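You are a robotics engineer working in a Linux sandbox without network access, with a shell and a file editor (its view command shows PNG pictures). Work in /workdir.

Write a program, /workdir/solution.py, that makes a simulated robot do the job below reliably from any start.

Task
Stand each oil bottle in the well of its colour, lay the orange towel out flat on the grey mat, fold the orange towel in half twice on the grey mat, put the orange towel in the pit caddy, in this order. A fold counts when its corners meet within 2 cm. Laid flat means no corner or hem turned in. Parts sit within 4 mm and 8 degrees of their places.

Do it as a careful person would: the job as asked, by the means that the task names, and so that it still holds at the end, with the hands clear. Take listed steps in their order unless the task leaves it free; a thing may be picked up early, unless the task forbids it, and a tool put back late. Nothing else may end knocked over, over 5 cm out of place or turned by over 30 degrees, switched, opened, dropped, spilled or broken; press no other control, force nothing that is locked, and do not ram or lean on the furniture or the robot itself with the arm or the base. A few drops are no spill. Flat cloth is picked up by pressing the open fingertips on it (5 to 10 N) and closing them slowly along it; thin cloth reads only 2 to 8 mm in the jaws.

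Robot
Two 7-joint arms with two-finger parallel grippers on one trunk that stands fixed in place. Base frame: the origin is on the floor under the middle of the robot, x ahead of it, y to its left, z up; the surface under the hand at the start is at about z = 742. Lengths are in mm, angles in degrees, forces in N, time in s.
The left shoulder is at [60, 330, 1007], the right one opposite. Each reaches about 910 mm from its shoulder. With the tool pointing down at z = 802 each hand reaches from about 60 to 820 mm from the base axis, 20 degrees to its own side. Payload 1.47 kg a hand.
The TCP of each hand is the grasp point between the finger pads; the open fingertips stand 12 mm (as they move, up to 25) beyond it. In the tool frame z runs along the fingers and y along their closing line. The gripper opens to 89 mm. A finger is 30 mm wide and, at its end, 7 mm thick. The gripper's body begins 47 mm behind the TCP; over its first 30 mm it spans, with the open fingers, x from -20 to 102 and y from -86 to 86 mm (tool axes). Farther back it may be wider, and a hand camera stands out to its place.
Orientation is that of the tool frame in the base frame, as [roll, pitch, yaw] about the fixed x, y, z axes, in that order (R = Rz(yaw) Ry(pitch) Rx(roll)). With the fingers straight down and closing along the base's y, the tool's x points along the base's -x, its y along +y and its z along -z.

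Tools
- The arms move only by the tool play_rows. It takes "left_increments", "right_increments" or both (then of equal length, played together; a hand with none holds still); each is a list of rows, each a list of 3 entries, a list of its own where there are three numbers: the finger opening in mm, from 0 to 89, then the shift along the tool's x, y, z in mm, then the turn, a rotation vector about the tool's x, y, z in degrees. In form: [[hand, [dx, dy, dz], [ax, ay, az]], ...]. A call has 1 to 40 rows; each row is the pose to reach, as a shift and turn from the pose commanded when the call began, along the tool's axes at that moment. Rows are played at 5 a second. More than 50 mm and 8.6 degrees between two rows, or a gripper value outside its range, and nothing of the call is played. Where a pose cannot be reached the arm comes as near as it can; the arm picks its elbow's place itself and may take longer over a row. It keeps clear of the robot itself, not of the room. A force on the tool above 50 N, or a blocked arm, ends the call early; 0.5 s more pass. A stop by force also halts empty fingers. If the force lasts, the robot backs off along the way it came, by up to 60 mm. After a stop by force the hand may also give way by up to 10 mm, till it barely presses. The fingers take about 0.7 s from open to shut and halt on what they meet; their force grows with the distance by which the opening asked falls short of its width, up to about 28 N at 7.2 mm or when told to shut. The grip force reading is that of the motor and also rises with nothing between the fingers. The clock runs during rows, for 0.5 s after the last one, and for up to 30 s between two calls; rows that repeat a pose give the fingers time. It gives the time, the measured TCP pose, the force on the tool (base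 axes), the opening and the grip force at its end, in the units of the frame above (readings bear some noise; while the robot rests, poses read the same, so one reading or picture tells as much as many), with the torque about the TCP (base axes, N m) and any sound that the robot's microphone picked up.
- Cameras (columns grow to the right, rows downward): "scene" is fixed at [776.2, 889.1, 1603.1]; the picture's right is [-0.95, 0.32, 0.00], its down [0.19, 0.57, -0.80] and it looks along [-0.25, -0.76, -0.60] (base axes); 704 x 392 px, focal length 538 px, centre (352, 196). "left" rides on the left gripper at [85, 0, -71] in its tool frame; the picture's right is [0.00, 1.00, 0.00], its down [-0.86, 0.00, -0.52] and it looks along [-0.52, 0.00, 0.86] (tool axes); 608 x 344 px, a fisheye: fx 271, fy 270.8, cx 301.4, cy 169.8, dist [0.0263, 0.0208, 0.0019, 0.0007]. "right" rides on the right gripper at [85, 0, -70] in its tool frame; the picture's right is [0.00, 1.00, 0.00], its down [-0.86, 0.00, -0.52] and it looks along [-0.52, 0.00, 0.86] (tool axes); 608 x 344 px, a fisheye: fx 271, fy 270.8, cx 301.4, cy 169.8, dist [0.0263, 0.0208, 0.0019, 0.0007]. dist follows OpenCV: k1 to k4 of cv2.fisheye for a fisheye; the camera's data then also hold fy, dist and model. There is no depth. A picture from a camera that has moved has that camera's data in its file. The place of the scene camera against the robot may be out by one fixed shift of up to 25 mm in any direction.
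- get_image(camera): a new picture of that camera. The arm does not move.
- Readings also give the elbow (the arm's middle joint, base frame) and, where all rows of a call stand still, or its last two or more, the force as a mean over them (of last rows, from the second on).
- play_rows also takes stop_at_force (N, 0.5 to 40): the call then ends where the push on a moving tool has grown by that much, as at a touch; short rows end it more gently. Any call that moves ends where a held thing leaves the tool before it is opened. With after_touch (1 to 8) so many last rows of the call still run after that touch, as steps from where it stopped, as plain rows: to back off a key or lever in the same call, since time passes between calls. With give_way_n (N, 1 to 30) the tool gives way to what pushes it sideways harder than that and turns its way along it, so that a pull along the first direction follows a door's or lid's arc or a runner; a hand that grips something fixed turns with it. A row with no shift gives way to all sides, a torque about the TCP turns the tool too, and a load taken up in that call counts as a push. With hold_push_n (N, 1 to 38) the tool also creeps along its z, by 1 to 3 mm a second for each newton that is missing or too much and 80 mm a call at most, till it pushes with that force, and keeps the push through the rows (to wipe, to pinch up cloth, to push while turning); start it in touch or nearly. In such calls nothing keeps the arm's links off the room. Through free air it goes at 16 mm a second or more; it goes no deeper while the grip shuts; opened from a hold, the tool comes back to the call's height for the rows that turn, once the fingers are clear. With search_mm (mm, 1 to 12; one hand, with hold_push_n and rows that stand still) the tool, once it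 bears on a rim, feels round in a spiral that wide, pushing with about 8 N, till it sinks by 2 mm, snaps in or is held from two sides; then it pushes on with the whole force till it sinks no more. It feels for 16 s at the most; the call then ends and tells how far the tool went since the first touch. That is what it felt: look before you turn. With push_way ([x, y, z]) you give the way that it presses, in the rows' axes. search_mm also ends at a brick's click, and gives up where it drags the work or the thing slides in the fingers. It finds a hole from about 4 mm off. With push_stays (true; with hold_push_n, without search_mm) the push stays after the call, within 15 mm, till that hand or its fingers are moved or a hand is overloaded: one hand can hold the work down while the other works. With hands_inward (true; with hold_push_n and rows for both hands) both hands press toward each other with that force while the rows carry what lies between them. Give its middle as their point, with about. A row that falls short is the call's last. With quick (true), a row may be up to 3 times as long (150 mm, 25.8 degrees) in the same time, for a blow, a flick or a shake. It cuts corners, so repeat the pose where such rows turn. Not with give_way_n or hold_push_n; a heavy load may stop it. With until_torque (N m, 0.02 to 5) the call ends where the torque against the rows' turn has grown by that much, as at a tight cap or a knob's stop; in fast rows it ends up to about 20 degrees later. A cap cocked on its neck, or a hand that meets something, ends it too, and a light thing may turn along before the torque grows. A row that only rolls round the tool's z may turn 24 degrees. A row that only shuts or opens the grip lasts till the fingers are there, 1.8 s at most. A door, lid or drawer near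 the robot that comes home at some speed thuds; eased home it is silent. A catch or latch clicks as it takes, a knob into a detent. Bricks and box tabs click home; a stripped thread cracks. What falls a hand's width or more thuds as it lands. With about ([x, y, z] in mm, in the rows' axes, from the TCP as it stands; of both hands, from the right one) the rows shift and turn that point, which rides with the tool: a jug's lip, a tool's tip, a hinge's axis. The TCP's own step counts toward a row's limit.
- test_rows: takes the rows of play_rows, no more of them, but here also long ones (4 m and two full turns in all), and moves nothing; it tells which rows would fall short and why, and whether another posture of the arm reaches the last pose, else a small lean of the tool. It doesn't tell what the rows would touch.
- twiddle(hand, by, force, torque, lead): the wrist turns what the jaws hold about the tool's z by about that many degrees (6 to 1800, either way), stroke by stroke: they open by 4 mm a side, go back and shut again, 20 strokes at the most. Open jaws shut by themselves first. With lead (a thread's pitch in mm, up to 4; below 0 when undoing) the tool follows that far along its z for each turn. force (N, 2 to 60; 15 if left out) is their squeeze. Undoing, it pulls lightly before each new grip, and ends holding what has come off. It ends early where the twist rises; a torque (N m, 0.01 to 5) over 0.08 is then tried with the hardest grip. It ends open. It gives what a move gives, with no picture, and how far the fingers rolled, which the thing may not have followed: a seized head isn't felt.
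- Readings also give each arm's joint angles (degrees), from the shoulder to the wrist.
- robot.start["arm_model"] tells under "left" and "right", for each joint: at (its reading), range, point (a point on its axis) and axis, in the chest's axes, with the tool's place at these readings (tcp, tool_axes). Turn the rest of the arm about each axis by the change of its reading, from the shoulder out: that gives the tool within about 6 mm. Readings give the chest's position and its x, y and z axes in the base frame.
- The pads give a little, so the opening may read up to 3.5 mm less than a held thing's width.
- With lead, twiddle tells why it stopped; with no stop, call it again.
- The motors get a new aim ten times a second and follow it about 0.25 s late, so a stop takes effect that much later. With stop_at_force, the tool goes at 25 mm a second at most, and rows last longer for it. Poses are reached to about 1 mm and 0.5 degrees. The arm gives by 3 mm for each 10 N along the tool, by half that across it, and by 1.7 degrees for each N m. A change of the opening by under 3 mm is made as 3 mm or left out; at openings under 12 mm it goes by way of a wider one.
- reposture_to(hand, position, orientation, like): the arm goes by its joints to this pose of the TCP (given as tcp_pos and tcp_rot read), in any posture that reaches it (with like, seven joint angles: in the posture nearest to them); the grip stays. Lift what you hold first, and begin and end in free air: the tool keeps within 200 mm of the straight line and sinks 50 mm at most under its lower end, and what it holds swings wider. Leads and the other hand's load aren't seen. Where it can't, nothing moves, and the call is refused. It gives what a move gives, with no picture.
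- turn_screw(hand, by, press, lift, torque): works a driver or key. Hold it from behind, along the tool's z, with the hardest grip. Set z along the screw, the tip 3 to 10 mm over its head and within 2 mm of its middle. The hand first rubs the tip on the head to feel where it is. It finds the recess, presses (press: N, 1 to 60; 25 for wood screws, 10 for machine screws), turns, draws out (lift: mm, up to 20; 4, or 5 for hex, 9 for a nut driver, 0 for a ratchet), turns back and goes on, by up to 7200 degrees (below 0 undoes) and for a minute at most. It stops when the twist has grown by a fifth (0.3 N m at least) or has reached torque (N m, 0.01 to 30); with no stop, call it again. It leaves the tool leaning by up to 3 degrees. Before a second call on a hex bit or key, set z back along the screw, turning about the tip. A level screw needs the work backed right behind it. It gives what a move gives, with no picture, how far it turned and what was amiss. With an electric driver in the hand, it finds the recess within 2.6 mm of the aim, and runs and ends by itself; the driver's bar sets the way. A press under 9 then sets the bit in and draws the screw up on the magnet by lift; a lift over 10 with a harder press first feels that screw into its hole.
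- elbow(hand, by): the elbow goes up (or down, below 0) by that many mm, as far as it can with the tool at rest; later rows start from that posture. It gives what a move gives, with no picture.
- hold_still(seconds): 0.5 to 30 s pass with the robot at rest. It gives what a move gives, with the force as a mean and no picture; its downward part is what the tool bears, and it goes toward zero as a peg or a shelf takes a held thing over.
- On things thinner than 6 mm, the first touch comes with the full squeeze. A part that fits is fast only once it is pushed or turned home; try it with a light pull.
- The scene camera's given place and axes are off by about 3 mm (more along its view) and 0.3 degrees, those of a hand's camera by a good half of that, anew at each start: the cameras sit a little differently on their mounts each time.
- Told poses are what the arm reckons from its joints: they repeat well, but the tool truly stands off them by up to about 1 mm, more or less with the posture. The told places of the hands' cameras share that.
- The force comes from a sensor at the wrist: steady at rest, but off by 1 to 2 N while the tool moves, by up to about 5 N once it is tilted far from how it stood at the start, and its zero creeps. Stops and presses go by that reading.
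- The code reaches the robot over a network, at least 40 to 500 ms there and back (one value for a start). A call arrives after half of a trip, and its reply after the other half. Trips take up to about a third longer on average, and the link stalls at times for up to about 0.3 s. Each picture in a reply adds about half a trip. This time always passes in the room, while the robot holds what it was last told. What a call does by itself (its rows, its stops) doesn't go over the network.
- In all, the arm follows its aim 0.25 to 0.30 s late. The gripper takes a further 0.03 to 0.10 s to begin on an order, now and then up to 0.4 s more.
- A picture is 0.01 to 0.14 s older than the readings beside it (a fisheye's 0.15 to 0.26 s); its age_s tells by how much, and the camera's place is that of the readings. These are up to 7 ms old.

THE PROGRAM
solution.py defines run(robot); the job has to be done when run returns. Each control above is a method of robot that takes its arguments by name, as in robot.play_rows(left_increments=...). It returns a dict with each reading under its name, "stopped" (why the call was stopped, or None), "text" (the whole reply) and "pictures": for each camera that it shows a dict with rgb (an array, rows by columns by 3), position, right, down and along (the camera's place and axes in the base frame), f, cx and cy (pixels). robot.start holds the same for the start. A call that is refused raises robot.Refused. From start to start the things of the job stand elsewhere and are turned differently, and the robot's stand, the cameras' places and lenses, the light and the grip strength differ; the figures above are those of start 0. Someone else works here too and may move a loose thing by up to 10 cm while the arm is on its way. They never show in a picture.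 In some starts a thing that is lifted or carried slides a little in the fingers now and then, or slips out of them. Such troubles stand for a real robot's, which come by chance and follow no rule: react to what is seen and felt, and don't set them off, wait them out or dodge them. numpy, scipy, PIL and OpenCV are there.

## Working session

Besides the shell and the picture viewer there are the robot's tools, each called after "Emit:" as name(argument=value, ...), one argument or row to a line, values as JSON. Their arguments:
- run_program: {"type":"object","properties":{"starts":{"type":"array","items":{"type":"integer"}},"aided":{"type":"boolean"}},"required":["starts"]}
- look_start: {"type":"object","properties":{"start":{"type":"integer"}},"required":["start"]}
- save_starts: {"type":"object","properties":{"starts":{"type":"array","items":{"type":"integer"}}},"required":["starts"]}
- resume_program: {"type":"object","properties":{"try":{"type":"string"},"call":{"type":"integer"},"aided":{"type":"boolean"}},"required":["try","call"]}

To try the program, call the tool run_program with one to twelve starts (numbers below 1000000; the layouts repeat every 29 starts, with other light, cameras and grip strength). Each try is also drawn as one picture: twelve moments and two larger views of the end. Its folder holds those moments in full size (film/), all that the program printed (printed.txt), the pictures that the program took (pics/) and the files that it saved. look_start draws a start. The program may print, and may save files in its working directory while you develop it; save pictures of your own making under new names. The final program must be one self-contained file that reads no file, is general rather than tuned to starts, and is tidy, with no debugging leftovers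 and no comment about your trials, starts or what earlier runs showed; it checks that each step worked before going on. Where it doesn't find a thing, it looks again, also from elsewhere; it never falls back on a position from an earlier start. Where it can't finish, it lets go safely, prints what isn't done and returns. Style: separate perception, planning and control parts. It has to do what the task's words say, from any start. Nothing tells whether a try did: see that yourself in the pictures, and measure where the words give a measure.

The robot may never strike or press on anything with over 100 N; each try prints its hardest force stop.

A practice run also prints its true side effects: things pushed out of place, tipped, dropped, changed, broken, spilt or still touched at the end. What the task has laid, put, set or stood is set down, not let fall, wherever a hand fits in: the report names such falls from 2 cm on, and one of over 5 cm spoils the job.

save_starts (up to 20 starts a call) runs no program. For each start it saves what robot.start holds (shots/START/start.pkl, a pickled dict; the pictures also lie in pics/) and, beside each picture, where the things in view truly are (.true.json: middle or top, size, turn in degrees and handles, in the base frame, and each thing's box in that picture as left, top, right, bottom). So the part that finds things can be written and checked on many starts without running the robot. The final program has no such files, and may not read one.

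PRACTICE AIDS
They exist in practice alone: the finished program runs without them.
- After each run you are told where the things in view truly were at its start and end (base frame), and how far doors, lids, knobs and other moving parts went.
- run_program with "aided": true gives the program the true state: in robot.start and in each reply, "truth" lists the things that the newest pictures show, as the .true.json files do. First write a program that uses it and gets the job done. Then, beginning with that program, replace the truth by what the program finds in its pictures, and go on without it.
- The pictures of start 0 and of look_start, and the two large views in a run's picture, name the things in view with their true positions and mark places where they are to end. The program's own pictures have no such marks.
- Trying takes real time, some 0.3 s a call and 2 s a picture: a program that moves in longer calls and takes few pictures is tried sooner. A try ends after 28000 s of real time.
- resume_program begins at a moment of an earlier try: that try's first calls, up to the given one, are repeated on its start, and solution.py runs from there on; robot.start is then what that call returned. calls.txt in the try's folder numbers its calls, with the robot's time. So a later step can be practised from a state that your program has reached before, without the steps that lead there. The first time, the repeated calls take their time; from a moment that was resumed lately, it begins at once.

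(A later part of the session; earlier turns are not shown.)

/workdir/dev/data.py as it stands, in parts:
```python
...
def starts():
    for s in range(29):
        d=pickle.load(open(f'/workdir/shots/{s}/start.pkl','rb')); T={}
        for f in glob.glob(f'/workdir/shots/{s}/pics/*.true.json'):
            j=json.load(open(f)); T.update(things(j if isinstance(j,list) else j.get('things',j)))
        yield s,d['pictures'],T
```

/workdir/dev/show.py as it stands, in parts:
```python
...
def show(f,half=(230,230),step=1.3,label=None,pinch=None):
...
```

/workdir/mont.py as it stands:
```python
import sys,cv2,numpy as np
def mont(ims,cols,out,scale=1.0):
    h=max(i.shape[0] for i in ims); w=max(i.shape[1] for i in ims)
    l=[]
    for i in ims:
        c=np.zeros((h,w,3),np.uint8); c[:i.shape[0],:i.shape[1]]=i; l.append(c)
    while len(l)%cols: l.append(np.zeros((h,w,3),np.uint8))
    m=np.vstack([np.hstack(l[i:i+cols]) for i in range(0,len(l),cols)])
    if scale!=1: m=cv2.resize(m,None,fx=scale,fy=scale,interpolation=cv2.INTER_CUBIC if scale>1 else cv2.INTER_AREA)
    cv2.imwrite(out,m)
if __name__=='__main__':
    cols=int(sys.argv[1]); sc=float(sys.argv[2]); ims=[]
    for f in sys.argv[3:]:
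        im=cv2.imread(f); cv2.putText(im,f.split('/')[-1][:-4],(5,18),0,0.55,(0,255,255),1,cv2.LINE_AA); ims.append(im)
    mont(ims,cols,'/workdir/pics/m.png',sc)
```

Emit:
run_program(
  starts=[1,2,5,8,11,12,14,20],
  aided=true,
)

```text
start 1: the program ran to its end; ended at 753 s after 354 calls; force stops 0; side effects: none; picture: runs/044_start1/film.png
truly, at the start (base frame, mm): pit caddy middle [631.0, 4.0, 761.0], turned -166.0 degrees; green capped oil middle [564.0, 41.0, 793.0], turned -166.0 degrees; yellow capped oil middle [673.0, 68.0, 792.0], turned -166.0 degrees; red capped oil middle [603.0, -1.0, 793.0], turned -166.0 degrees; blue capped oil middle [618.0, 55.0, 792.0], turned -166.0 degrees; purple capped oil middle [658.0, 13.0, 793.0], turned -166.0 degrees; orange towel middle [323.0, 154.0, 762.0], its own corners [[334.0, 143.0, 743.0], [412.0, 199.0, 751.0], [356.0, 238.0, 776.0], [361.0, 19.0, 743.0]], 25% lying open; grey mat top [465.0, -255.0, 741.0], turned 90.0 degrees; pit caddy top [636.0, -16.0, 745.0], turned 14.0 degrees; red tape gun middle [624.0, 302.0, 769.0], turned 10.0 degrees; brown spares carton right bottom flap middle [499.0, 465.0, 744.0], turned to -0.0 degrees (shut 90.0, open 0.0); brown spares carton back bottom flap middle [495.0, 495.0, 751.0], turned to 0.0 degrees (shut 90.0, open 0.0); brown spares carton right wall middle [582.0, 465.0, 744.0], turned to 2.0 degrees (shut 90.0, open 0.0); brown spares carton back wall middle [582.0, 495.0, 751.0], turned to 178.0 degrees (shut 90.0, open 0.0)
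truly, at the end (base frame, mm): pit caddy middle [631.0, 4.0, 761.0], turned -166.0 degrees; green capped oil middle [672.0, 132.0, 792.0], turned -166.0 degrees; yellow capped oil middle [638.0, 124.0, 792.0], turned -165.0 degrees; red capped oil middle [604.0, 116.0, 792.0], turned -173.0 degrees; blue capped oil middle [568.0, 107.0, 792.0], turned -166.0 degrees; purple capped oil middle [535.0, 98.0, 792.0], turned -166.0 degrees; orange towel middle [421.0, -316.0, 745.0], its own corners [[610.0, -441.0, 745.0], [607.0, -184.0, 748.0], [233.0, -195.0, 746.0], [233.0, -442.0, 744.0]], 100% lying open; grey mat top [465.0, -255.0, 741.0], turned 90.0 degrees; pit caddy top [636.0, -16.0, 746.0], turned 14.0 degrees; brown spares carton right bottom flap middle [499.0, 465.0, 744.0], turned to -0.0 degrees (shut 90.0, open 0.0); brown spares carton back bottom flap middle [495.0, 495.0, 751.0], turned to 0.0 degrees (shut 90.0, open 0.0); brown spares carton right wall middle [582.0, 465.0, 744.0], turned to 2.0 degrees (shut 90.0, open 0.0); brown spares carton back wall middle [582.0, 495.0, 751.0], turned to 178.0 degrees (shut 90.0, open 0.0); red tape gun middle [624.0, 302.0, 769.0], turned 10.0 degrees; brown spares carton right top flap middle [664.0, 465.0, 744.0], turned to -0.0 degrees (shut 90.0, open 0.0); brown spares carton back top flap middle [668.0, 495.0, 751.0], turned to 0.0 degrees (shut 90.0, open 0.0)
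truly, parts that move: brown spares carton right bottom flap turns from 90 (shut) to 0 (open) degrees: -0 at the start, -0 to -0 on the way, -0 at the end; brown spares carton back bottom flap turns from 90 (shut) to 0 (open) degrees: 0 at the start, 0 to 0 on the way, 0 at the end; brown spares carton right wall turns from 90 (shut) to 0 (open) degrees: 2 at the start, 2 to 2 on the way, 2 at the end; brown spares carton back wall turns from 90 (shut) to 0 (open) degrees: 178 at the start, 178 to 178 on the way, 178 at the end; brown spares carton back top flap turns from 90 (shut) to 0 (open) degrees: 0 at the start, 0 to 0 on the way, 0 at the end; brown spares carton right top flap turns from 90 (shut) to 0 (open) degrees: -0 at the start, -0 to -0 on the way, -0 at the end; brown spares carton front bottom flap turns from 90 (shut) to 0 (open) degrees: 0 at the start, 0 to 0 on the way, 0 at the end
p in (0, 0) -0.8; b in (0, 0) -0.3; r in (0, 0) -0.5; y in (0, 0) -1.3; g in (0, 0) 0.0; 
[20] 0.25 xh3(8,6) 228; [21] 0.48 0h3(7,8) 310; [22] 0.75 1h2h(7,6) 319; [23] 0.72 0h3(4,7) 331; [24] 0.63 1h2h(6,8) 319; [25] 0.54 0h3h(8,12) 341; [26] 0.57 01(8,5) 129; [27] 0.42 0(89,6) None; [28] 0.38 x0 missed; [29] 0.37 x0 missed; [30] 0.37 x0(9,3) 331; [31] 0.31 x0h(8,4) 268; [32] 0.42 10(6,10) 164; [33] 0.70 2h3h(4,4)H 178; 1.01 True

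start 2: the program ran to its end; ended at 395 s after 214 calls; force stops 0; side effects: none; picture: runs/044_start2/film.png
truly, at the start (base frame, mm): pit caddy middle [576.0, 67.0, 761.0], turned 158.0 degrees; green capped oil middle [543.0, 136.0, 792.0], turned 158.0 degrees; yellow capped oil middle [647.0, 95.0, 793.0], turned 158.0 degrees; red capped oil middle [550.0, 79.0, 793.0], turned 158.0 degrees; blue capped oil middle [595.0, 116.0, 792.0], turned 158.0 degrees; purple capped oil middle [602.0, 59.0, 793.0], turned 158.0 degrees; orange towel middle [279.0, 206.0, 760.0], its own corners [[289.0, 156.0, 743.0], [356.0, 271.0, 748.0], [294.0, 303.0, 757.0], [359.0, 97.0, 743.0]], 28% lying open; grey mat top [465.0, -205.0, 741.0], turned 90.0 degrees; pit caddy top [568.0, 48.0, 745.0], turned -22.0 degrees; red tape gun middle [624.0, 352.0, 769.0], turned 10.0 degrees; brown spares carton right bottom flap middle [499.0, 515.0, 744.0], turned to -0.0 degrees (shut 90.0, open 0.0); brown spares carton right wall middle [582.0, 515.0, 744.0], turned to 2.0 degrees (shut 90.0, open 0.0); brown spares carton back bottom flap middle [495.0, 545.0, 751.0], turned to 0.0 degrees (shut 90.0, open 0.0); brown spares carton back wall middle [582.0, 545.0, 751.0], turned to 178.0 degrees (shut 90.0, open 0.0)
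truly, at the end (base frame, mm): pit caddy middle [576.0, 67.0, 761.0], turned 158.0 degrees; green capped oil middle [683.0, 147.0, 792.0], turned 169.0 degrees; yellow capped oil middle [651.0, 161.0, 792.0], turned 158.0 degrees; red capped oil middle [618.0, 173.0, 792.0], turned 158.0 degrees; blue capped oil middle [585.0, 187.0, 792.0], turned 166.0 degrees; purple capped oil middle [552.0, 199.0, 792.0], turned 159.0 degrees; orange towel middle [559.0, 69.0, 762.0], its own corners [[655.0, 80.0, 750.0], [656.0, 102.0, 750.0], [652.0, 84.0, 759.0], [624.0, 123.0, 748.0]], 24% lying open; grey mat top [465.0, -205.0, 741.0], turned 90.0 degrees; pit caddy top [568.0, 48.0, 745.0], turned -22.0 degrees; folded club t-shirt middle [345.0, -555.0, 771.0], turned -89.0 degrees; folded club t-shirt middle [355.0, -551.0, 750.0], turned -91.0 degrees; red tape gun middle [624.0, 352.0, 769.0], turned 10.0 degrees; teal club t-shirt middle [636.0, -550.0, 766.0], its own corners (two of the hem, then the upper outer ends) [[644.0, -533.0, 741.0], [586.0, -567.0, 741.0], [549.0, -589.0, 745.0], [709.0, -484.0, 741.0]], the middle of its top edge [521.0, -551.0, 741.0], 24% lying open
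truly, parts that move: brown spares carton right bottom flap turns from 90 (shut) to 0 (open) degrees: -0 at the start, -0 to -0 on the way, -0 at the end; brown spares carton right wall turns from 90 (shut) to 0 (open) degrees: 2 at the start, 2 to 2 on the way, 2 at the end; brown spares carton back bottom flap turns from 90 (shut) to 0 (open) degrees: 0 at the start, 0 to 0 on the way, 0 at the end; brown spares carton back wall turns from 90 (shut) to 0 (open) degrees: 178 at the start, 178 to 178 on the way, 178 at the end; brown spares carton back top flap turns from 90 (shut) to 0 (open) degrees: 0 at the start, 0 to 0 on the way, 0 at the end; brown spares carton front bottom flap turns from 90 (shut) to 0 (open) degrees: 0 at the start, 0 to 0 on the way, 0 at the end; brown spares carton right top flap turns from 90 (shut) to 0 (open) degrees: -0 at the start, -0 to -0 on the way, -0 at the end
p in (0, 0) -1.3; b in (0, 0) -0.1; r in (0, 0) -0.4; y in (0, 0) -1.9; g in (0, 0) 0.5; 
[22] 0.27 13(8,6) 372; [23] 0.44 10h(8,5) 202; [24] 0.58 2h3h(4,4)H 193; [25] 0.99 FLAT
(4,6)F1 [26] 199x280 C-D (10,-22,9) B-A (-24,-21,11) (10)F2 56.0 [27] 210x127 B(-24,-21,10) C(-12,-9,8) D(-17,-4,17) max 32
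(l 12)lean -25 IN [29] 169x151 B(-29,-45,2) C(-8,-37,2) D(-26,-40,11) max 53 A at -89

start 5: the program ran to its end; ended at 511 s after 260 calls; force stops 0; side effects: none; picture: runs/044_start5/film.png
truly, at the start (base frame, mm): pit caddy middle [588.0, 162.0, 760.0], turned -90.0 degrees; green capped oil middle [536.0, 106.0, 791.0], turned -90.0 degrees; yellow capped oil middle [536.0, 218.0, 791.0], turned -90.0 degrees; red capped oil middle [586.0, 134.0, 791.0], turned -90.0 degrees; blue capped oil middle [536.0, 162.0, 791.0], turned -90.0 degrees; purple capped oil middle [586.0, 190.0, 791.0], turned -90.0 degrees; orange towel middle [308.0, 214.0, 759.0], its own corners [[323.0, 192.0, 743.0], [397.0, 281.0, 749.0], [200.0, 278.0, 743.0], [359.0, 115.0, 746.0]], 30% lying open; grey mat top [465.0, -205.0, 741.0], turned 90.0 degrees; pit caddy top [608.0, 162.0, 744.0], turned 90.0 degrees; red tape gun middle [624.0, 352.0, 769.0], turned 10.0 degrees; brown spares carton right bottom flap middle [499.0, 515.0, 744.0], turned to -0.0 degrees (shut 90.0, open 0.0); brown spares carton right wall middle [582.0, 515.0, 744.0], turned to 2.0 degrees (shut 90.0, open 0.0); brown spares carton back bottom flap middle [495.0, 545.0, 751.0], turned to 0.0 degrees (shut 90.0, open 0.0); brown spares carton back wall middle [582.0, 545.0, 751.0], turned to 178.0 degrees (shut 90.0, open 0.0); brown spares carton back top flap middle [668.0, 545.0, 751.0], turned to 0.0 degrees (shut 90.0, open 0.0)
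truly, at the end (base frame, mm): pit caddy middle [588.0, 162.0, 760.0], turned -90.0 degrees; green capped oil middle [474.0, 234.0, 791.0], turned -90.0 degrees; yellow capped oil middle [475.0, 198.0, 791.0], turned -102.0 degrees; red capped oil middle [474.0, 162.0, 791.0], turned -90.0 degrees; blue capped oil middle [474.0, 126.0, 791.0], turned -90.0 degrees; purple capped oil middle [474.0, 92.0, 791.0], turned -80.0 degrees; orange towel middle [598.0, 147.0, 763.0], its own corners [[553.0, 226.0, 749.0], [543.0, 217.0, 756.0], [532.0, 216.0, 766.0], [547.0, 197.0, 747.0]], 23% lying open; grey mat top [465.0, -205.0, 741.0], turned 90.0 degrees; pit caddy top [608.0, 162.0, 744.0], turned 90.0 degrees; red tape gun middle [624.0, 352.0, 769.0], turned 10.0 degrees; folded club t-shirt middle [345.0, -555.0, 771.0], turned -89.0 degrees; folded club t-shirt middle [355.0, -551.0, 750.0], turned -91.0 degrees; brown spares carton right wall middle [582.0, 515.0, 744.0], turned to 2.0 degrees (shut 90.0, open 0.0); brown spares carton right bottom flap middle [499.0, 515.0, 744.0], turned to -0.0 degrees (shut 90.0, open 0.0); teal club t-shirt middle [636.0, -550.0, 766.0], its own corners (two of the hem, then the upper outer ends) [[644.0, -533.0, 741.0], [586.0, -567.0, 741.0], [549.0, -589.0, 745.0], [709.0, -484.0, 741.0]], the middle of its top edge [521.0, -551.0, 741.0], 24% lying open; brown spares carton back wall middle [582.0, 545.0, 751.0], turned to 178.0 degrees (shut 90.0, open 0.0)
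truly, parts that move: brown spares carton right bottom flap turns from 90 (shut) to 0 (open) degrees: -0 at the start, -0 to -0 on the way, -0 at the end; brown spares carton right wall turns from 90 (shut) to 0 (open) degrees: 2 at the start, 2 to 2 on the way, 2 at the end; brown spares carton back bottom flap turns from 90 (shut) to 0 (open) degrees: 0 at the start, 0 to 0 on the way, 0 at the end; brown spares carton back wall turns from 90 (shut) to 0 (open) degrees: 178 at the start, 178 to 178 on the way, 178 at the end; brown spares carton back top flap turns from 90 (shut) to 0 (open) degrees: 0 at the start, 0 to 0 on the way, 0 at the end; brown spares carton front bottom flap turns from 90 (shut) to 0 (open) degrees: 0 at the start, 0 to 0 on the way, 0 at the end; brown spares carton right top flap turns from 90 (shut) to 0 (open) degrees: -0 at the start, -0 to -0 on the way, -0 at the end
g in (0, 0) 0.5; no pick yellow y in (0, 0) 0.2; r in (0, 0) -0.1; b in (0, 0) -0.2; p in (0, 0) 0.3; 
[22] 0.30 23(8,8) 204; [23] 0.43 2h3h(8,8) 207; [24] 0.35 23h(9,4) 232; [25] 0.48 1h0(4,6) 185; [26] 0.77 2h3h(5,4)H 193; [27] 0.99 FLAT
(6,7)F1 [28] 193x274 C-D (7,-18,9) B-A (-10,-19,8) (9)F2 56.0 [29] 188x114 B(-9,-20,5) C(-12,-19,11) D(-11,-7,18) max 22
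(l 17)lean -19 IN [31] 174x119 B(-6,-29,2) C(4,-20,9) D(15,-19,19) max 30 A at -63

start 8: the program crashed; ended at 129 s after 72 calls; force stops 0; side effects: none; picture: runs/044_start8/film.png
truly, at the start (base frame, mm): pit caddy middle [716.0, 80.0, 761.0], turned -100.0 degrees; green capped oil middle [655.0, 34.0, 793.0], turned -100.0 degrees; yellow capped oil middle [674.0, 144.0, 792.0], turned -100.0 degrees; red capped oil middle [709.0, 53.0, 793.0], turned -100.0 degrees; blue capped oil middle [664.0, 89.0, 792.0], turned -100.0 degrees; purple capped oil middle [719.0, 108.0, 792.0], turned -100.0 degrees; orange towel middle [318.0, 158.0, 761.0], its own corners [[328.0, 154.0, 743.0], [415.0, 205.0, 757.0], [381.0, 230.0, 794.0], [320.0, 6.0, 751.0]], 27% lying open; grey mat top [515.0, -255.0, 741.0], turned 90.0 degrees; pit caddy top [735.0, 76.0, 745.0], turned 80.0 degrees; red tape gun middle [674.0, 302.0, 769.0], turned 10.0 degrees; brown spares carton right bottom flap middle [549.0, 465.0, 744.0], turned to -0.0 degrees (shut 90.0, open 0.0); brown spares carton back bottom flap middle [545.0, 495.0, 751.0], turned to 0.0 degrees (shut 90.0, open 0.0)
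truly, at the end (base frame, mm): pit caddy middle [715.0, 79.0, 761.0], turned -100.0 degrees; green capped oil middle [654.0, 34.0, 792.0], turned -100.0 degrees; yellow capped oil middle [609.0, 134.0, 792.0], turned -100.0 degrees; red capped oil middle [603.0, 100.0, 792.0], turned -178.0 degrees; blue capped oil middle [597.0, 65.0, 792.0], turned -100.0 degrees; purple capped oil middle [591.0, 30.0, 792.0], turned 179.0 degrees; orange towel middle [318.0, 158.0, 761.0], its own corners [[328.0, 154.0, 743.0], [415.0, 205.0, 757.0], [381.0, 230.0, 794.0], [320.0, 6.0, 751.0]], 27% lying open; grey mat top [515.0, -255.0, 741.0], turned 90.0 degrees; pit caddy top [735.0, 76.0, 745.0], turned 80.0 degrees; red tape gun middle [674.0, 302.0, 769.0], turned 10.0 degrees; folded club t-shirt middle [395.0, -605.0, 771.0], turned -89.0 degrees; folded club t-shirt middle [405.0, -600.0, 750.0], turned -91.0 degrees; brown spares carton right wall middle [632.0, 465.0, 744.0], turned to 2.0 degrees (shut 90.0, open 0.0); brown spares carton right bottom flap middle [549.0, 465.0, 744.0], turned to -0.0 degrees (shut 90.0, open 0.0); brown spares carton back wall middle [632.0, 495.0, 751.0], turned to 178.0 degrees (shut 90.0, open 0.0); brown spares carton back bottom flap middle [545.0, 495.0, 751.0], turned to 0.0 degrees (shut 90.0, open 0.0)
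truly, parts that move: brown spares carton right bottom flap turns from 90 (shut) to 0 (open) degrees: -0 at the start, -0 to -0 on the way, -0 at the end; brown spares carton back bottom flap turns from 90 (shut) to 0 (open) degrees: 0 at the start, 0 to 0 on the way, 0 at the end; brown spares carton right wall turns from 90 (shut) to 0 (open) degrees: 2 at the start, 2 to 2 on the way, 2 at the end; brown spares carton back wall turns from 90 (shut) to 0 (open) degrees: 178 at the start, 178 to 178 on the way, 178 at the end; brown spares carton back top flap turns from 90 (shut) to 0 (open) degrees: 0 at the start, 0 to 0 on the way, 0 at the end
missing ['green']
y in (0, 0) 0.0; r in (0, 0) -0.5; b in (0, 0) -1.0; p in (0, 0) -0.5; missing ['green']
Traceback (most recent call last):
  File "solution.py", line 1605, in run
    def run(robot): _run(_Robot(robot))
                    ~~~~^^^^^^^^^^^^^^^
  File "solution.py", line 1548, in run
    B=Bottles(A); B.stand_all(); print()
                  ~~~~~~~~~~~^^
  File "solution.py", line 1328, in stand_all
    raise GiveUp("not every bottle stands in its well")
<run_path>.GiveUp: not every bottle stands in its well

start 11: the program ran to its end; ended at 407 s after 221 calls; force stops 0; side effects: none; picture: runs/044_start11/film.png
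truly, at the start (base frame, mm): pit caddy middle [742.0, 153.0, 760.0], turned -91.0 degrees; green capped oil middle [689.0, 98.0, 791.0], turned -91.0 degrees; yellow capped oil middle [691.0, 210.0, 791.0], turned -91.0 degrees; red capped oil middle [740.0, 125.0, 791.0], turned -91.0 degrees; blue capped oil middle [690.0, 154.0, 791.0], turned -91.0 degrees; purple capped oil middle [741.0, 181.0, 791.0], turned -91.0 degrees; orange towel middle [460.0, 227.0, 763.0], its own corners [[470.0, 221.0, 743.0], [546.0, 291.0, 763.0], [486.0, 316.0, 791.0], [509.0, 102.0, 743.0]], 26% lying open; grey mat top [615.0, -205.0, 741.0], turned 90.0 degrees; pit caddy top [762.0, 152.0, 744.0], turned 89.0 degrees; brown spares carton right bottom flap middle [650.0, 515.0, 744.0], turned to -0.0 degrees (shut 90.0, open 0.0); brown spares carton back bottom flap middle [646.0, 545.0, 751.0], turned to 0.0 degrees (shut 90.0, open 0.0)
truly, at the end (base frame, mm): pit caddy middle [742.0, 153.0, 760.0], turned -91.0 degrees; green capped oil middle [629.0, 226.0, 791.0], turned -91.0 degrees; yellow capped oil middle [628.0, 191.0, 791.0], turned -91.0 degrees; red capped oil middle [628.0, 155.0, 791.0], turned -166.0 degrees; blue capped oil middle [627.0, 119.0, 791.0], turned -91.0 degrees; purple capped oil middle [627.0, 84.0, 791.0], turned -91.0 degrees; orange towel middle [734.0, 136.0, 760.0], its own corners [[678.0, 197.0, 749.0], [672.0, 197.0, 747.0], [659.0, 208.0, 760.0], [654.0, 160.0, 747.0]], 24% lying open; grey mat top [615.0, -205.0, 741.0], turned 90.0 degrees; pit caddy top [762.0, 152.0, 744.0], turned 89.0 degrees; red tape gun middle [774.0, 352.0, 769.0], turned 10.0 degrees; folded club t-shirt middle [495.0, -555.0, 771.0], turned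 -89.0 degrees; folded club t-shirt middle [505.0, -551.0, 750.0], turned -91.0 degrees; brown spares carton right wall middle [732.0, 515.0, 744.0], turned to 2.0 degrees (shut 90.0, open 0.0); brown spares carton right bottom flap middle [650.0, 515.0, 744.0], turned to -0.0 degrees (shut 90.0, open 0.0); brown spares carton back wall middle [732.0, 545.0, 751.0], turned to 178.0 degrees (shut 90.0, open 0.0); brown spares carton back bottom flap middle [646.0, 545.0, 751.0], turned to 0.0 degrees (shut 90.0, open 0.0)
truly, parts that move: brown spares carton right bottom flap turns from 90 (shut) to 0 (open) degrees: -0 at the start, -0 to -0 on the way, -0 at the end; brown spares carton back bottom flap turns from 90 (shut) to 0 (open) degrees: 0 at the start, 0 to 0 on the way, 0 at the end; brown spares carton right wall turns from 90 (shut) to 0 (open) degrees: 2 at the start, 2 to 2 on the way, 2 at the end; brown spares carton back wall turns from 90 (shut) to 0 (open) degrees: 178 at the start, 178 to 178 on the way, 178 at the end; brown spares carton back top flap turns from 90 (shut) to 0 (open) degrees: 0 at the start, 0 to 0 on the way, 0 at the end; brown spares carton right top flap turns from 90 (shut) to 0 (open) degrees: -0 at the start, -0 to -0 on the way, -0 at the end
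g in (0, 0) -0.4; y in (0, 0) 0.5; r in (0, 0) -0.1; b in (0, 0) 0.6; p in (0, 0) 0.3; 
[20] 0.26 xh3(8,9) 229; [21] 0.54 10h(4,3) 202; [22] 0.77 2h3h missed; [23] 0.76 2h3h(4,4)H 176; [24] 0.97 FLAT
(4,4)F1 [25] 195x270 C-D (12,-15,5) B-A (-26,-13,14) (10)F2 56.0 [26] 212x121 B(-25,-16,9) C(-23,-17,15) D(-25,-4,19) max 30
(l 13)lean 13 IN [28] 183x115 B(-23,-38,2) C(-17,-37,0) D(-4,-48,13) max 48 A at -108

start 12: the program ran to its end; ended at 580 s after 272 calls; force stops 0; side effects: none; picture: runs/044_start12/film.png
truly, at the start (base frame, mm): pit caddy middle [643.0, -43.0, 761.0], turned -139.0 degrees; green capped oil middle [567.0, -40.0, 793.0], turned -139.0 degrees; yellow capped oil middle [651.0, 34.0, 792.0], turned -139.0 degrees; red capped oil middle [621.0, -59.0, 793.0], turned -139.0 degrees; blue capped oil middle [609.0, -3.0, 792.0], turned -139.0 degrees; purple capped oil middle [663.0, -22.0, 793.0], turned -139.0 degrees; orange towel middle [338.0, 22.0, 760.0], its own corners [[349.0, 4.0, 743.0], [429.0, 90.0, 749.0], [346.0, 116.0, 756.0], [374.0, -113.0, 744.0]], 28% lying open; grey mat top [515.0, -305.0, 741.0], turned 90.0 degrees; pit caddy top [656.0, -58.0, 745.0], turned 41.0 degrees
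truly, at the end (base frame, mm): pit caddy middle [643.0, -43.0, 761.0], turned -139.0 degrees; green capped oil middle [621.0, 91.0, 792.0], turned -138.0 degrees; yellow capped oil middle [595.0, 66.0, 792.0], turned -139.0 degrees; red capped oil middle [569.0, 43.0, 792.0], turned -139.0 degrees; blue capped oil middle [541.0, 19.0, 792.0], turned -149.0 degrees; purple capped oil middle [514.0, -3.0, 792.0], turned -63.0 degrees; orange towel middle [655.0, -54.0, 763.0], its own corners [[624.0, -21.0, 748.0], [632.0, 43.0, 753.0], [655.0, 52.0, 753.0], [664.0, 47.0, 749.0]], 28% lying open; grey mat top [515.0, -305.0, 741.0], turned 90.0 degrees; pit caddy top [656.0, -58.0, 745.0], turned 41.0 degrees; red tape gun middle [674.0, 252.0, 769.0], turned 10.0 degrees; folded club t-shirt middle [395.0, -655.0, 771.0], turned -89.0 degrees; folded club t-shirt middle [405.0, -650.0, 750.0], turned -91.0 degrees
truly, parts that move: brown spares carton back bottom flap turns from 90 (shut) to 0 (open) degrees: 0 at the start, 0 to 0 on the way, 0 at the end; brown spares carton right bottom flap turns from 90 (shut) to 0 (open) degrees: -0 at the start, -0 to -0 on the way, -0 at the end; brown spares carton back wall turns from 90 (shut) to 0 (open) degrees: 178 at the start, 178 to 178 on the way, 178 at the end; brown spares carton right wall turns from 90 (shut) to 0 (open) degrees: 2 at the start, 2 to 2 on the way, 2 at the end; brown spares carton back top flap turns from 90 (shut) to 0 (open) degrees: 0 at the start, 0 to 0 on the way, 0 at the end; brown spares carton front bottom flap turns from 90 (shut) to 0 (open) degrees: 0 at the start, 0 to 0 on the way, 0 at the end
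p in (0, 0) -0.3; b in (0, 0) -1.0; r in (0, 0) -0.8; y in (0, 0) -0.8; g in (0, 0) -1.3; 
[20] 0.27 xh3(7,8) 203; [21] 0.54 10(6,7) 219; [22] 0.54 23h(6,6) 193; [23] 0.72 1h0(7,8) 206; [24] 0.72 2h3h(7,4) 193; [25] 0.75 1h0h(6,6)H 192; [26] 1.00 FLAT
(6,6)F1 [27] 199x274 C-D (10,-16,5) B-A (-26,-13,4) (8)F2 44.0 [28] 201x152 B(-25,-14,4) C(-16,-6,7) D(-99,133,25) max 166
(r 14)lean -23 IN [30] 188x180 B(25,-75,1) C(35,-71,5) D(43,-48,5) max 79 A at -53

start 14: the program ran to its end; ended at 464 s after 215 calls; force stops 0; side effects: none; picture: runs/044_start14/film.png
truly, at the start (base frame, mm): pit caddy middle [647.0, 188.0, 761.0], turned 9.0 degrees; green capped oil middle [710.0, 145.0, 793.0], turned 9.0 degrees; yellow capped oil middle [600.0, 128.0, 793.0], turned 9.0 degrees; red capped oil middle [675.0, 190.0, 793.0], turned 9.0 degrees; blue capped oil middle [655.0, 136.0, 793.0], turned 9.0 degrees; purple capped oil middle [619.0, 181.0, 793.0], turned 9.0 degrees; orange towel middle [390.0, 329.0, 763.0], its own corners [[399.0, 315.0, 743.0], [466.0, 399.0, 754.0], [402.0, 430.0, 783.0], [462.0, 247.0, 743.0]], 26% lying open; grey mat top [565.0, -105.0, 741.0], turned 90.0 degrees; pit caddy top [644.0, 207.0, 745.0], turned -171.0 degrees
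truly, at the end (base frame, mm): pit caddy middle [647.0, 188.0, 761.0], turned 9.0 degrees; green capped oil middle [595.0, 65.0, 793.0], turned 9.0 degrees; yellow capped oil middle [630.0, 70.0, 793.0], turned 9.0 degrees; red capped oil middle [664.0, 75.0, 793.0], turned 18.0 degrees; blue capped oil middle [700.0, 80.0, 793.0], turned 8.0 degrees; purple capped oil middle [734.0, 86.0, 793.0], turned 32.0 degrees; orange towel middle [673.0, 198.0, 766.0], its own corners [[691.0, 102.0, 759.0], [664.0, 113.0, 754.0], [629.0, 115.0, 748.0], [626.0, 148.0, 748.0]], 24% lying open; grey mat top [565.0, -105.0, 741.0], turned 90.0 degrees; pit caddy top [644.0, 207.0, 745.0], turned -171.0 degrees; folded club t-shirt middle [445.0, -455.0, 771.0], turned -89.0 degrees; folded club t-shirt middle [455.0, -450.0, 750.0], turned -91.0 degrees; red tape gun middle [724.0, 452.0, 769.0], turned 10.0 degrees; brown spares carton right bottom flap middle [599.0, 615.0, 744.0], turned to -0.0 degrees (shut 90.0, open 0.0)
truly, parts that move: brown spares carton right bottom flap turns from 90 (shut) to 0 (open) degrees: -0 at the start, -0 to -0 on the way, -0 at the end; brown spares carton back bottom flap turns from 90 (shut) to 0 (open) degrees: 0 at the start, 0 to 0 on the way, 0 at the end; brown spares carton right wall turns from 90 (shut) to 0 (open) degrees: 2 at the start, 2 to 2 on the way, 2 at the end; brown spares carton back wall turns from 90 (shut) to 0 (open) degrees: 178 at the start, 178 to 178 on the way, 178 at the end; brown spares carton front bottom flap turns from 90 (shut) to 0 (open) degrees: 0 at the start, 0 to 0 on the way, 0 at the end; brown spares carton right top flap turns from 90 (shut) to 0 (open) degrees: -0 at the start, -0 to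 -0 on the way, -0 at the end; brown spares carton back top flap turns from 90 (shut) to 0 (open) degrees: 0 at the start, 0 to 0 on the way, 0 at the end
g in (0, 0) 0.6; y in (0, 0) 0.4; r in (0, 0) 1.1; b in (0, 0) -0.5; p in (0, 0) 0.9; 
[23] 0.25 23(8,6) 185; [24] 0.36 2h3(12,8) 201; [25] 0.72 1h0h(4,5)H 193; [26] 1.00 FLAT
(5,5)F1 [27] 195x275 C-D (11,-17,-1) B-A (-18,-16,6) (8)F2 56.0 [28] 195x119 B(-18,-16,6) C(-6,-2,10) D(-5,1,17) max 24
(r 16)lean 1 IN [30] 199x118 B(-56,-57,-11) C(-22,-59,-11) D(-15,-25,-5) max 80 A at -115

start 20: the program ran to its end; ended at 699 s after 332 calls; force stops 0; side effects: none; picture: runs/044_start20/film.png
truly, at the start (base frame, mm): pit caddy middle [588.0, 262.0, 760.0], turned -90.0 degrees; green capped oil middle [536.0, 206.0, 791.0], turned -90.0 degrees; yellow capped oil middle [536.0, 318.0, 791.0], turned -90.0 degrees; red capped oil middle [586.0, 234.0, 791.0], turned -90.0 degrees; blue capped oil middle [536.0, 262.0, 791.0], turned -90.0 degrees; purple capped oil middle [586.0, 290.0, 791.0], turned -90.0 degrees; orange towel middle [258.0, 333.0, 761.0], its own corners [[263.0, 304.0, 743.0], [362.0, 354.0, 746.0], [317.0, 398.0, 755.0], [260.0, 205.0, 771.0]], 29% lying open; grey mat top [465.0, -105.0, 741.0], turned 90.0 degrees; pit caddy top [608.0, 262.0, 744.0], turned 90.0 degrees; brown spares carton right bottom flap middle [500.0, 615.0, 744.0], turned to -0.0 degrees (shut 90.0, open 0.0); brown spares carton back bottom flap middle [496.0, 645.0, 751.0], turned to 0.0 degrees (shut 90.0, open 0.0); red tape gun middle [624.0, 452.0, 769.0], turned 10.0 degrees; brown spares carton right wall middle [582.0, 615.0, 744.0], turned to 2.0 degrees (shut 90.0, open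 0.0); brown spares carton back wall middle [582.0, 645.0, 751.0], turned to 178.0 degrees (shut 90.0, open 0.0)
truly, at the end (base frame, mm): pit caddy middle [588.0, 262.0, 760.0], turned -90.0 degrees; green capped oil middle [473.0, 333.0, 791.0], turned -90.0 degrees; yellow capped oil middle [474.0, 297.0, 791.0], turned -90.0 degrees; red capped oil middle [475.0, 262.0, 791.0], turned -90.0 degrees; blue capped oil middle [474.0, 226.0, 791.0], turned -90.0 degrees; purple capped oil middle [474.0, 191.0, 791.0], turned -90.0 degrees; orange towel middle [574.0, 238.0, 769.0], its own corners [[557.0, 241.0, 747.0], [532.0, 327.0, 756.0], [543.0, 311.0, 747.0], [549.0, 190.0, 746.0]], 23% lying open; grey mat top [465.0, -105.0, 741.0], turned 90.0 degrees; pit caddy top [608.0, 262.0, 744.0], turned 90.0 degrees; red tape gun middle [624.0, 452.0, 769.0], turned 10.0 degrees; folded club t-shirt middle [348.0, -453.0, 771.0], turned -89.0 degrees; folded club t-shirt middle [358.0, -448.0, 750.0], turned -91.0 degrees; teal club t-shirt middle [636.0, -451.0, 766.0], its own corners (two of the hem, then the upper outer ends) [[644.0, -433.0, 741.0], [585.0, -467.0, 741.0], [549.0, -489.0, 745.0], [709.0, -385.0, 741.0]], the middle of its top edge [521.0, -451.0, 741.0], 24% lying open; brown spares carton right wall middle [582.0, 615.0, 744.0], turned to 2.0 degrees (shut 90.0, open 0.0); brown spares carton right bottom flap middle [500.0, 615.0, 744.0], turned to -0.0 degrees (shut 90.0, open 0.0); brown spares carton back wall middle [582.0, 645.0, 751.0], turned to 178.0 degrees (shut 90.0, open 0.0)
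truly, parts that move: brown spares carton right bottom flap turns from 90 (shut) to 0 (open) degrees: -0 at the start, -0 to -0 on the way, -0 at the end; brown spares carton back bottom flap turns from 90 (shut) to 0 (open) degrees: 0 at the start, 0 to 0 on the way, 0 at the end; brown spares carton right wall turns from 90 (shut) to 0 (open) degrees: 2 at the start, 2 to 2 on the way, 2 at the end; brown spares carton back wall turns from 90 (shut) to 0 (open) degrees: 178 at the start, 178 to 178 on the way, 178 at the end; brown spares carton back top flap turns from 90 (shut) to 0 (open) degrees: 0 at the start, 0 to 0 on the way, 0 at the end; brown spares carton right top flap turns from 90 (shut) to 0 (open) degrees: -0 at the start, -0 to -0 on the way, -0 at the end
g in (0, 0) 1.1; y in (0, 0) -0.3; r in (0, 0) 0.1; b in (0, 0) 1.0; p in (0, 0) 0.2; 
[21] 0.28 13(12,4) 369; [22] 0.44 23(8,4) 160; [23] 0.46 12h(4,8) 320; [24] 0.65 0h3(4,4) 323; [26] 0.71 2h3(7,6) 135; [27] 0.37 03 missed; [28] 0.38 13(6,5) 394; [29] 0.58 10h(5,6) 178; [30] 0.80 2h3h(4,4)H 191; [31] 1.01 FLAT
(4,4)F1 [32] 199x270 C-D (11,-4,5) B-A (28,-5,6) (13)F2 56.0 [33] 198x125 B(28,-4,7) C(19,-8,10) D(14,13,17) max 28
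(l 8)lean -22 IN [35] 149x192 B(-8,-51,1) C(17,-137,10) D(6,-121,1) max 138 A at -61
```

```bash
cd /workdir; cat dev/seq.py dev/show.py; ls runs/044_start2 runs/044_start2/film
```

```text
import sys,glob,re,os; sys.path.insert(0,'/workdir/dev')
from show import *
# seq.py RUN starts... : states at which decisions were taken
rows=[]
for s in sys.argv[2:]:
    r=f'/workdir/runs/{sys.argv[1]}_start{s}'; log=open(r+'/log.txt').read(); ims=[]
    ns=[int(n) for n in re.findall(r'\[(\d+)\] \d',open(r+'/printed.txt').read())]; last=sorted(glob.glob(r+'/v_*'))[-1]; ln=int(last.split('/v_')[1].split('_')[0])
    if ln not in ns: ns.append(ln)
    for n in ns:
        m=re.search(rf'^pic {n} .*?(?=^pic |\Z)',log,re.S|re.M).group(0); pin=re.search(r'PINCH (.*)',m)
        ims.append(show(glob.glob(r+f'/v_{n:02d}_*')[0],step=1.6,pinch=eval(pin.group(1)) if pin else None))
    rows.append(ims)
n=min(max(map(len,rows)),7); out=[]
for ims in rows: out+=ims+[np.zeros_like(ims[0])]*(-len(ims)%n)
mont(out,n,'/workdir/pics/m.png',1)
import sys,glob,pickle,os; sys.path.insert(0,'/workdir'); os.chdir('/tmp')
from solution import *
from mont import mont
def show(f,half=(230,230),step=1.3,label=None,pinch=None):
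    d=pickle.load(open(f,'rb')); p=d['pic']; t=[t for t in d['truth'] if t['name']=='orange towel']
    c=find_towel(p,p['position'][:2]); mid=c.middle if c else p['position'][:2]
    plan=Plan(p,mid,half,746,step)
    im=np.clip(plan.rgb[...,::-1]*255*0.85/np.percentile(plan.value,97)*(0.5+0.5*plan.seen[...,None]),0,255).astype(np.uint8)[::-1,::-1].copy()
    def px(q): k=(np.asarray(q)[:2]-plan.origin)/plan.step; return (int(im.shape[1]-1-k[1]),int(im.shape[0]-1-k[0]))
    txt=label or f.split('runs/')[1].replace('start','').replace('/v_',' ')[:-9]
    if c:
        for q in c.outline[::2]: cv2.circle(im,px(q),0,(0,255,0),-1)
        for k in c.tips(): cv2.putText(im,f'{k.angle:.0f}',px(k.xy-18*k.inward+[-5,10]),0,0.4,(0,255,0),1,cv2.LINE_AA)
        b=c.box([1,0]); txt+=f' {c.spread:.2f} {b.depth:.0f}x{b.width:.0f}'+('' if c.whole else ' CUT')
    if t:
        txt+=f" o{t[0]['lies_open']}"
        for i,q in enumerate(t[0]['own_corners']):
            q=np.array(q); z=q[2]; q=p['position']+(q-p['position'])*(746-p['position'][2])/(q[2]-p['position'][2])
            cv2.circle(im,px(q),2,(255,0,0),-1); cv2.putText(im,f'{i}'+(f':{z-742:.0f}' if z>748 else ''),px(q),0,0.45,(255,255,0),1,cv2.LINE_AA)
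    for h,(q,yaw,lean) in (pinch or {}).items():
        q=np.array(q[:2]); cv2.line(im,px(q-25*way(yaw+90)),px(q+25*way(yaw+90)),(0,0,0) if h=='left' else (255,0,0),2)
    cv2.putText(im,txt,(3,14),0,0.45,(0,255,255),1,cv2.LINE_AA); return im
if __name__=='__main__':
    mont([show('/workdir/'+f) for f in sys.argv[2:]],int(sys.argv[1]),'/workdir/pics/m.png',1)
runs/044_start2:
calls.txt
film
film.png
log.txt
pics
printed.txt
solution.py
v_01_left.pkl
v_02_left.pkl
v_03_left.pkl
v_04_left.pkl
v_05_left.pkl
v_06_left.pkl
v_07_left.pkl
v_08_left.pkl
v_09_left.pkl
v_10_left.pkl
v_11_left.pkl
v_12_left.pkl
v_13_left.pkl
v_14_left.pkl
v_15_left.pkl
v_16_left.pkl
v_17_left.pkl
v_18_left.pkl
v_19_left.pkl
v_20_left.pkl
v_21_right.pkl
v_22_left.pkl
v_23_right.pkl
v_24_right.pkl
v_25_right.pkl
v_26_right.pkl
v_27_right.pkl
v_28_left.pkl
v_29_left.pkl

runs/044_start2/film:
00_0s.png
01_25s.png
02_42s.png
03_67s.png
04_91s.png
05_114s.png
06_135s.png
07_176s.png
08_222s.png
09_277s.png
10_332s.png
11_395s.png
```

View /workdir/runs/044_start14/film.png

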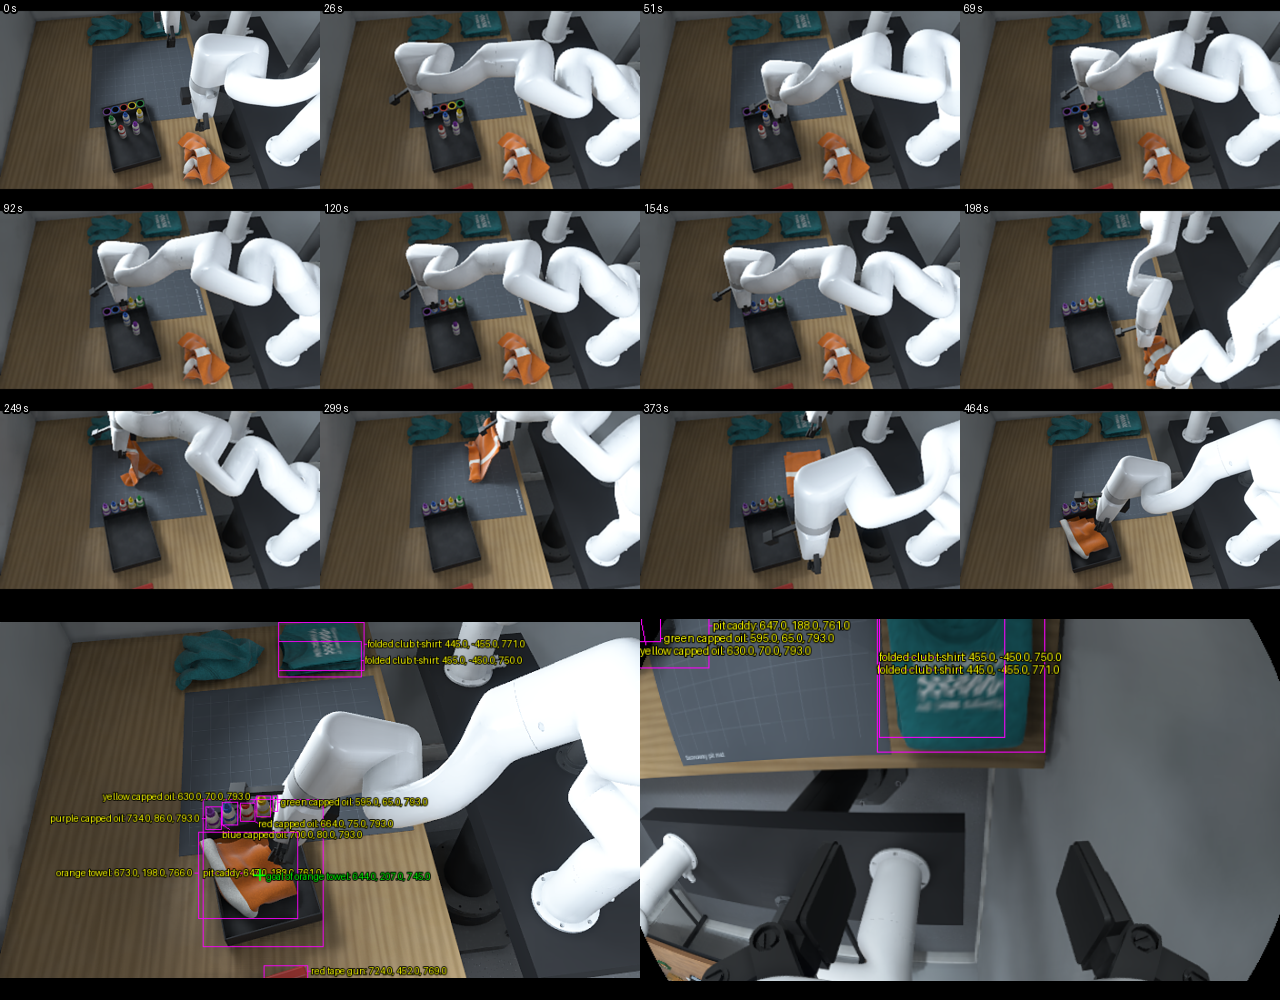

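```bash
cd /workdir; cat > dev/lastn.py <<'E'
import sys,glob; sys.path.insert(0,'/workdir/dev')
from show import *
# lastn.py RUN N starts... : the last N pictures of each
run,n=sys.argv[1],int(sys.argv[2]); ims=[]
for s in sys.argv[3:]:
    fs=sorted(glob.glob(f'/workdir/runs/{run}_start{s}/v_*'))[-n:]
    for f in fs:
        try: ims.append(show(f,half=(160,160),step=1.1))
        except Exception as e: ims.append(np.zeros((292,292,3),np.uint8)); print(f,e)
mont(ims,n,'/workdir/pics/m.png',1)
E
python dev/lastn.py 044 4 2 5 11 14 20
```

```text
(no output)
```

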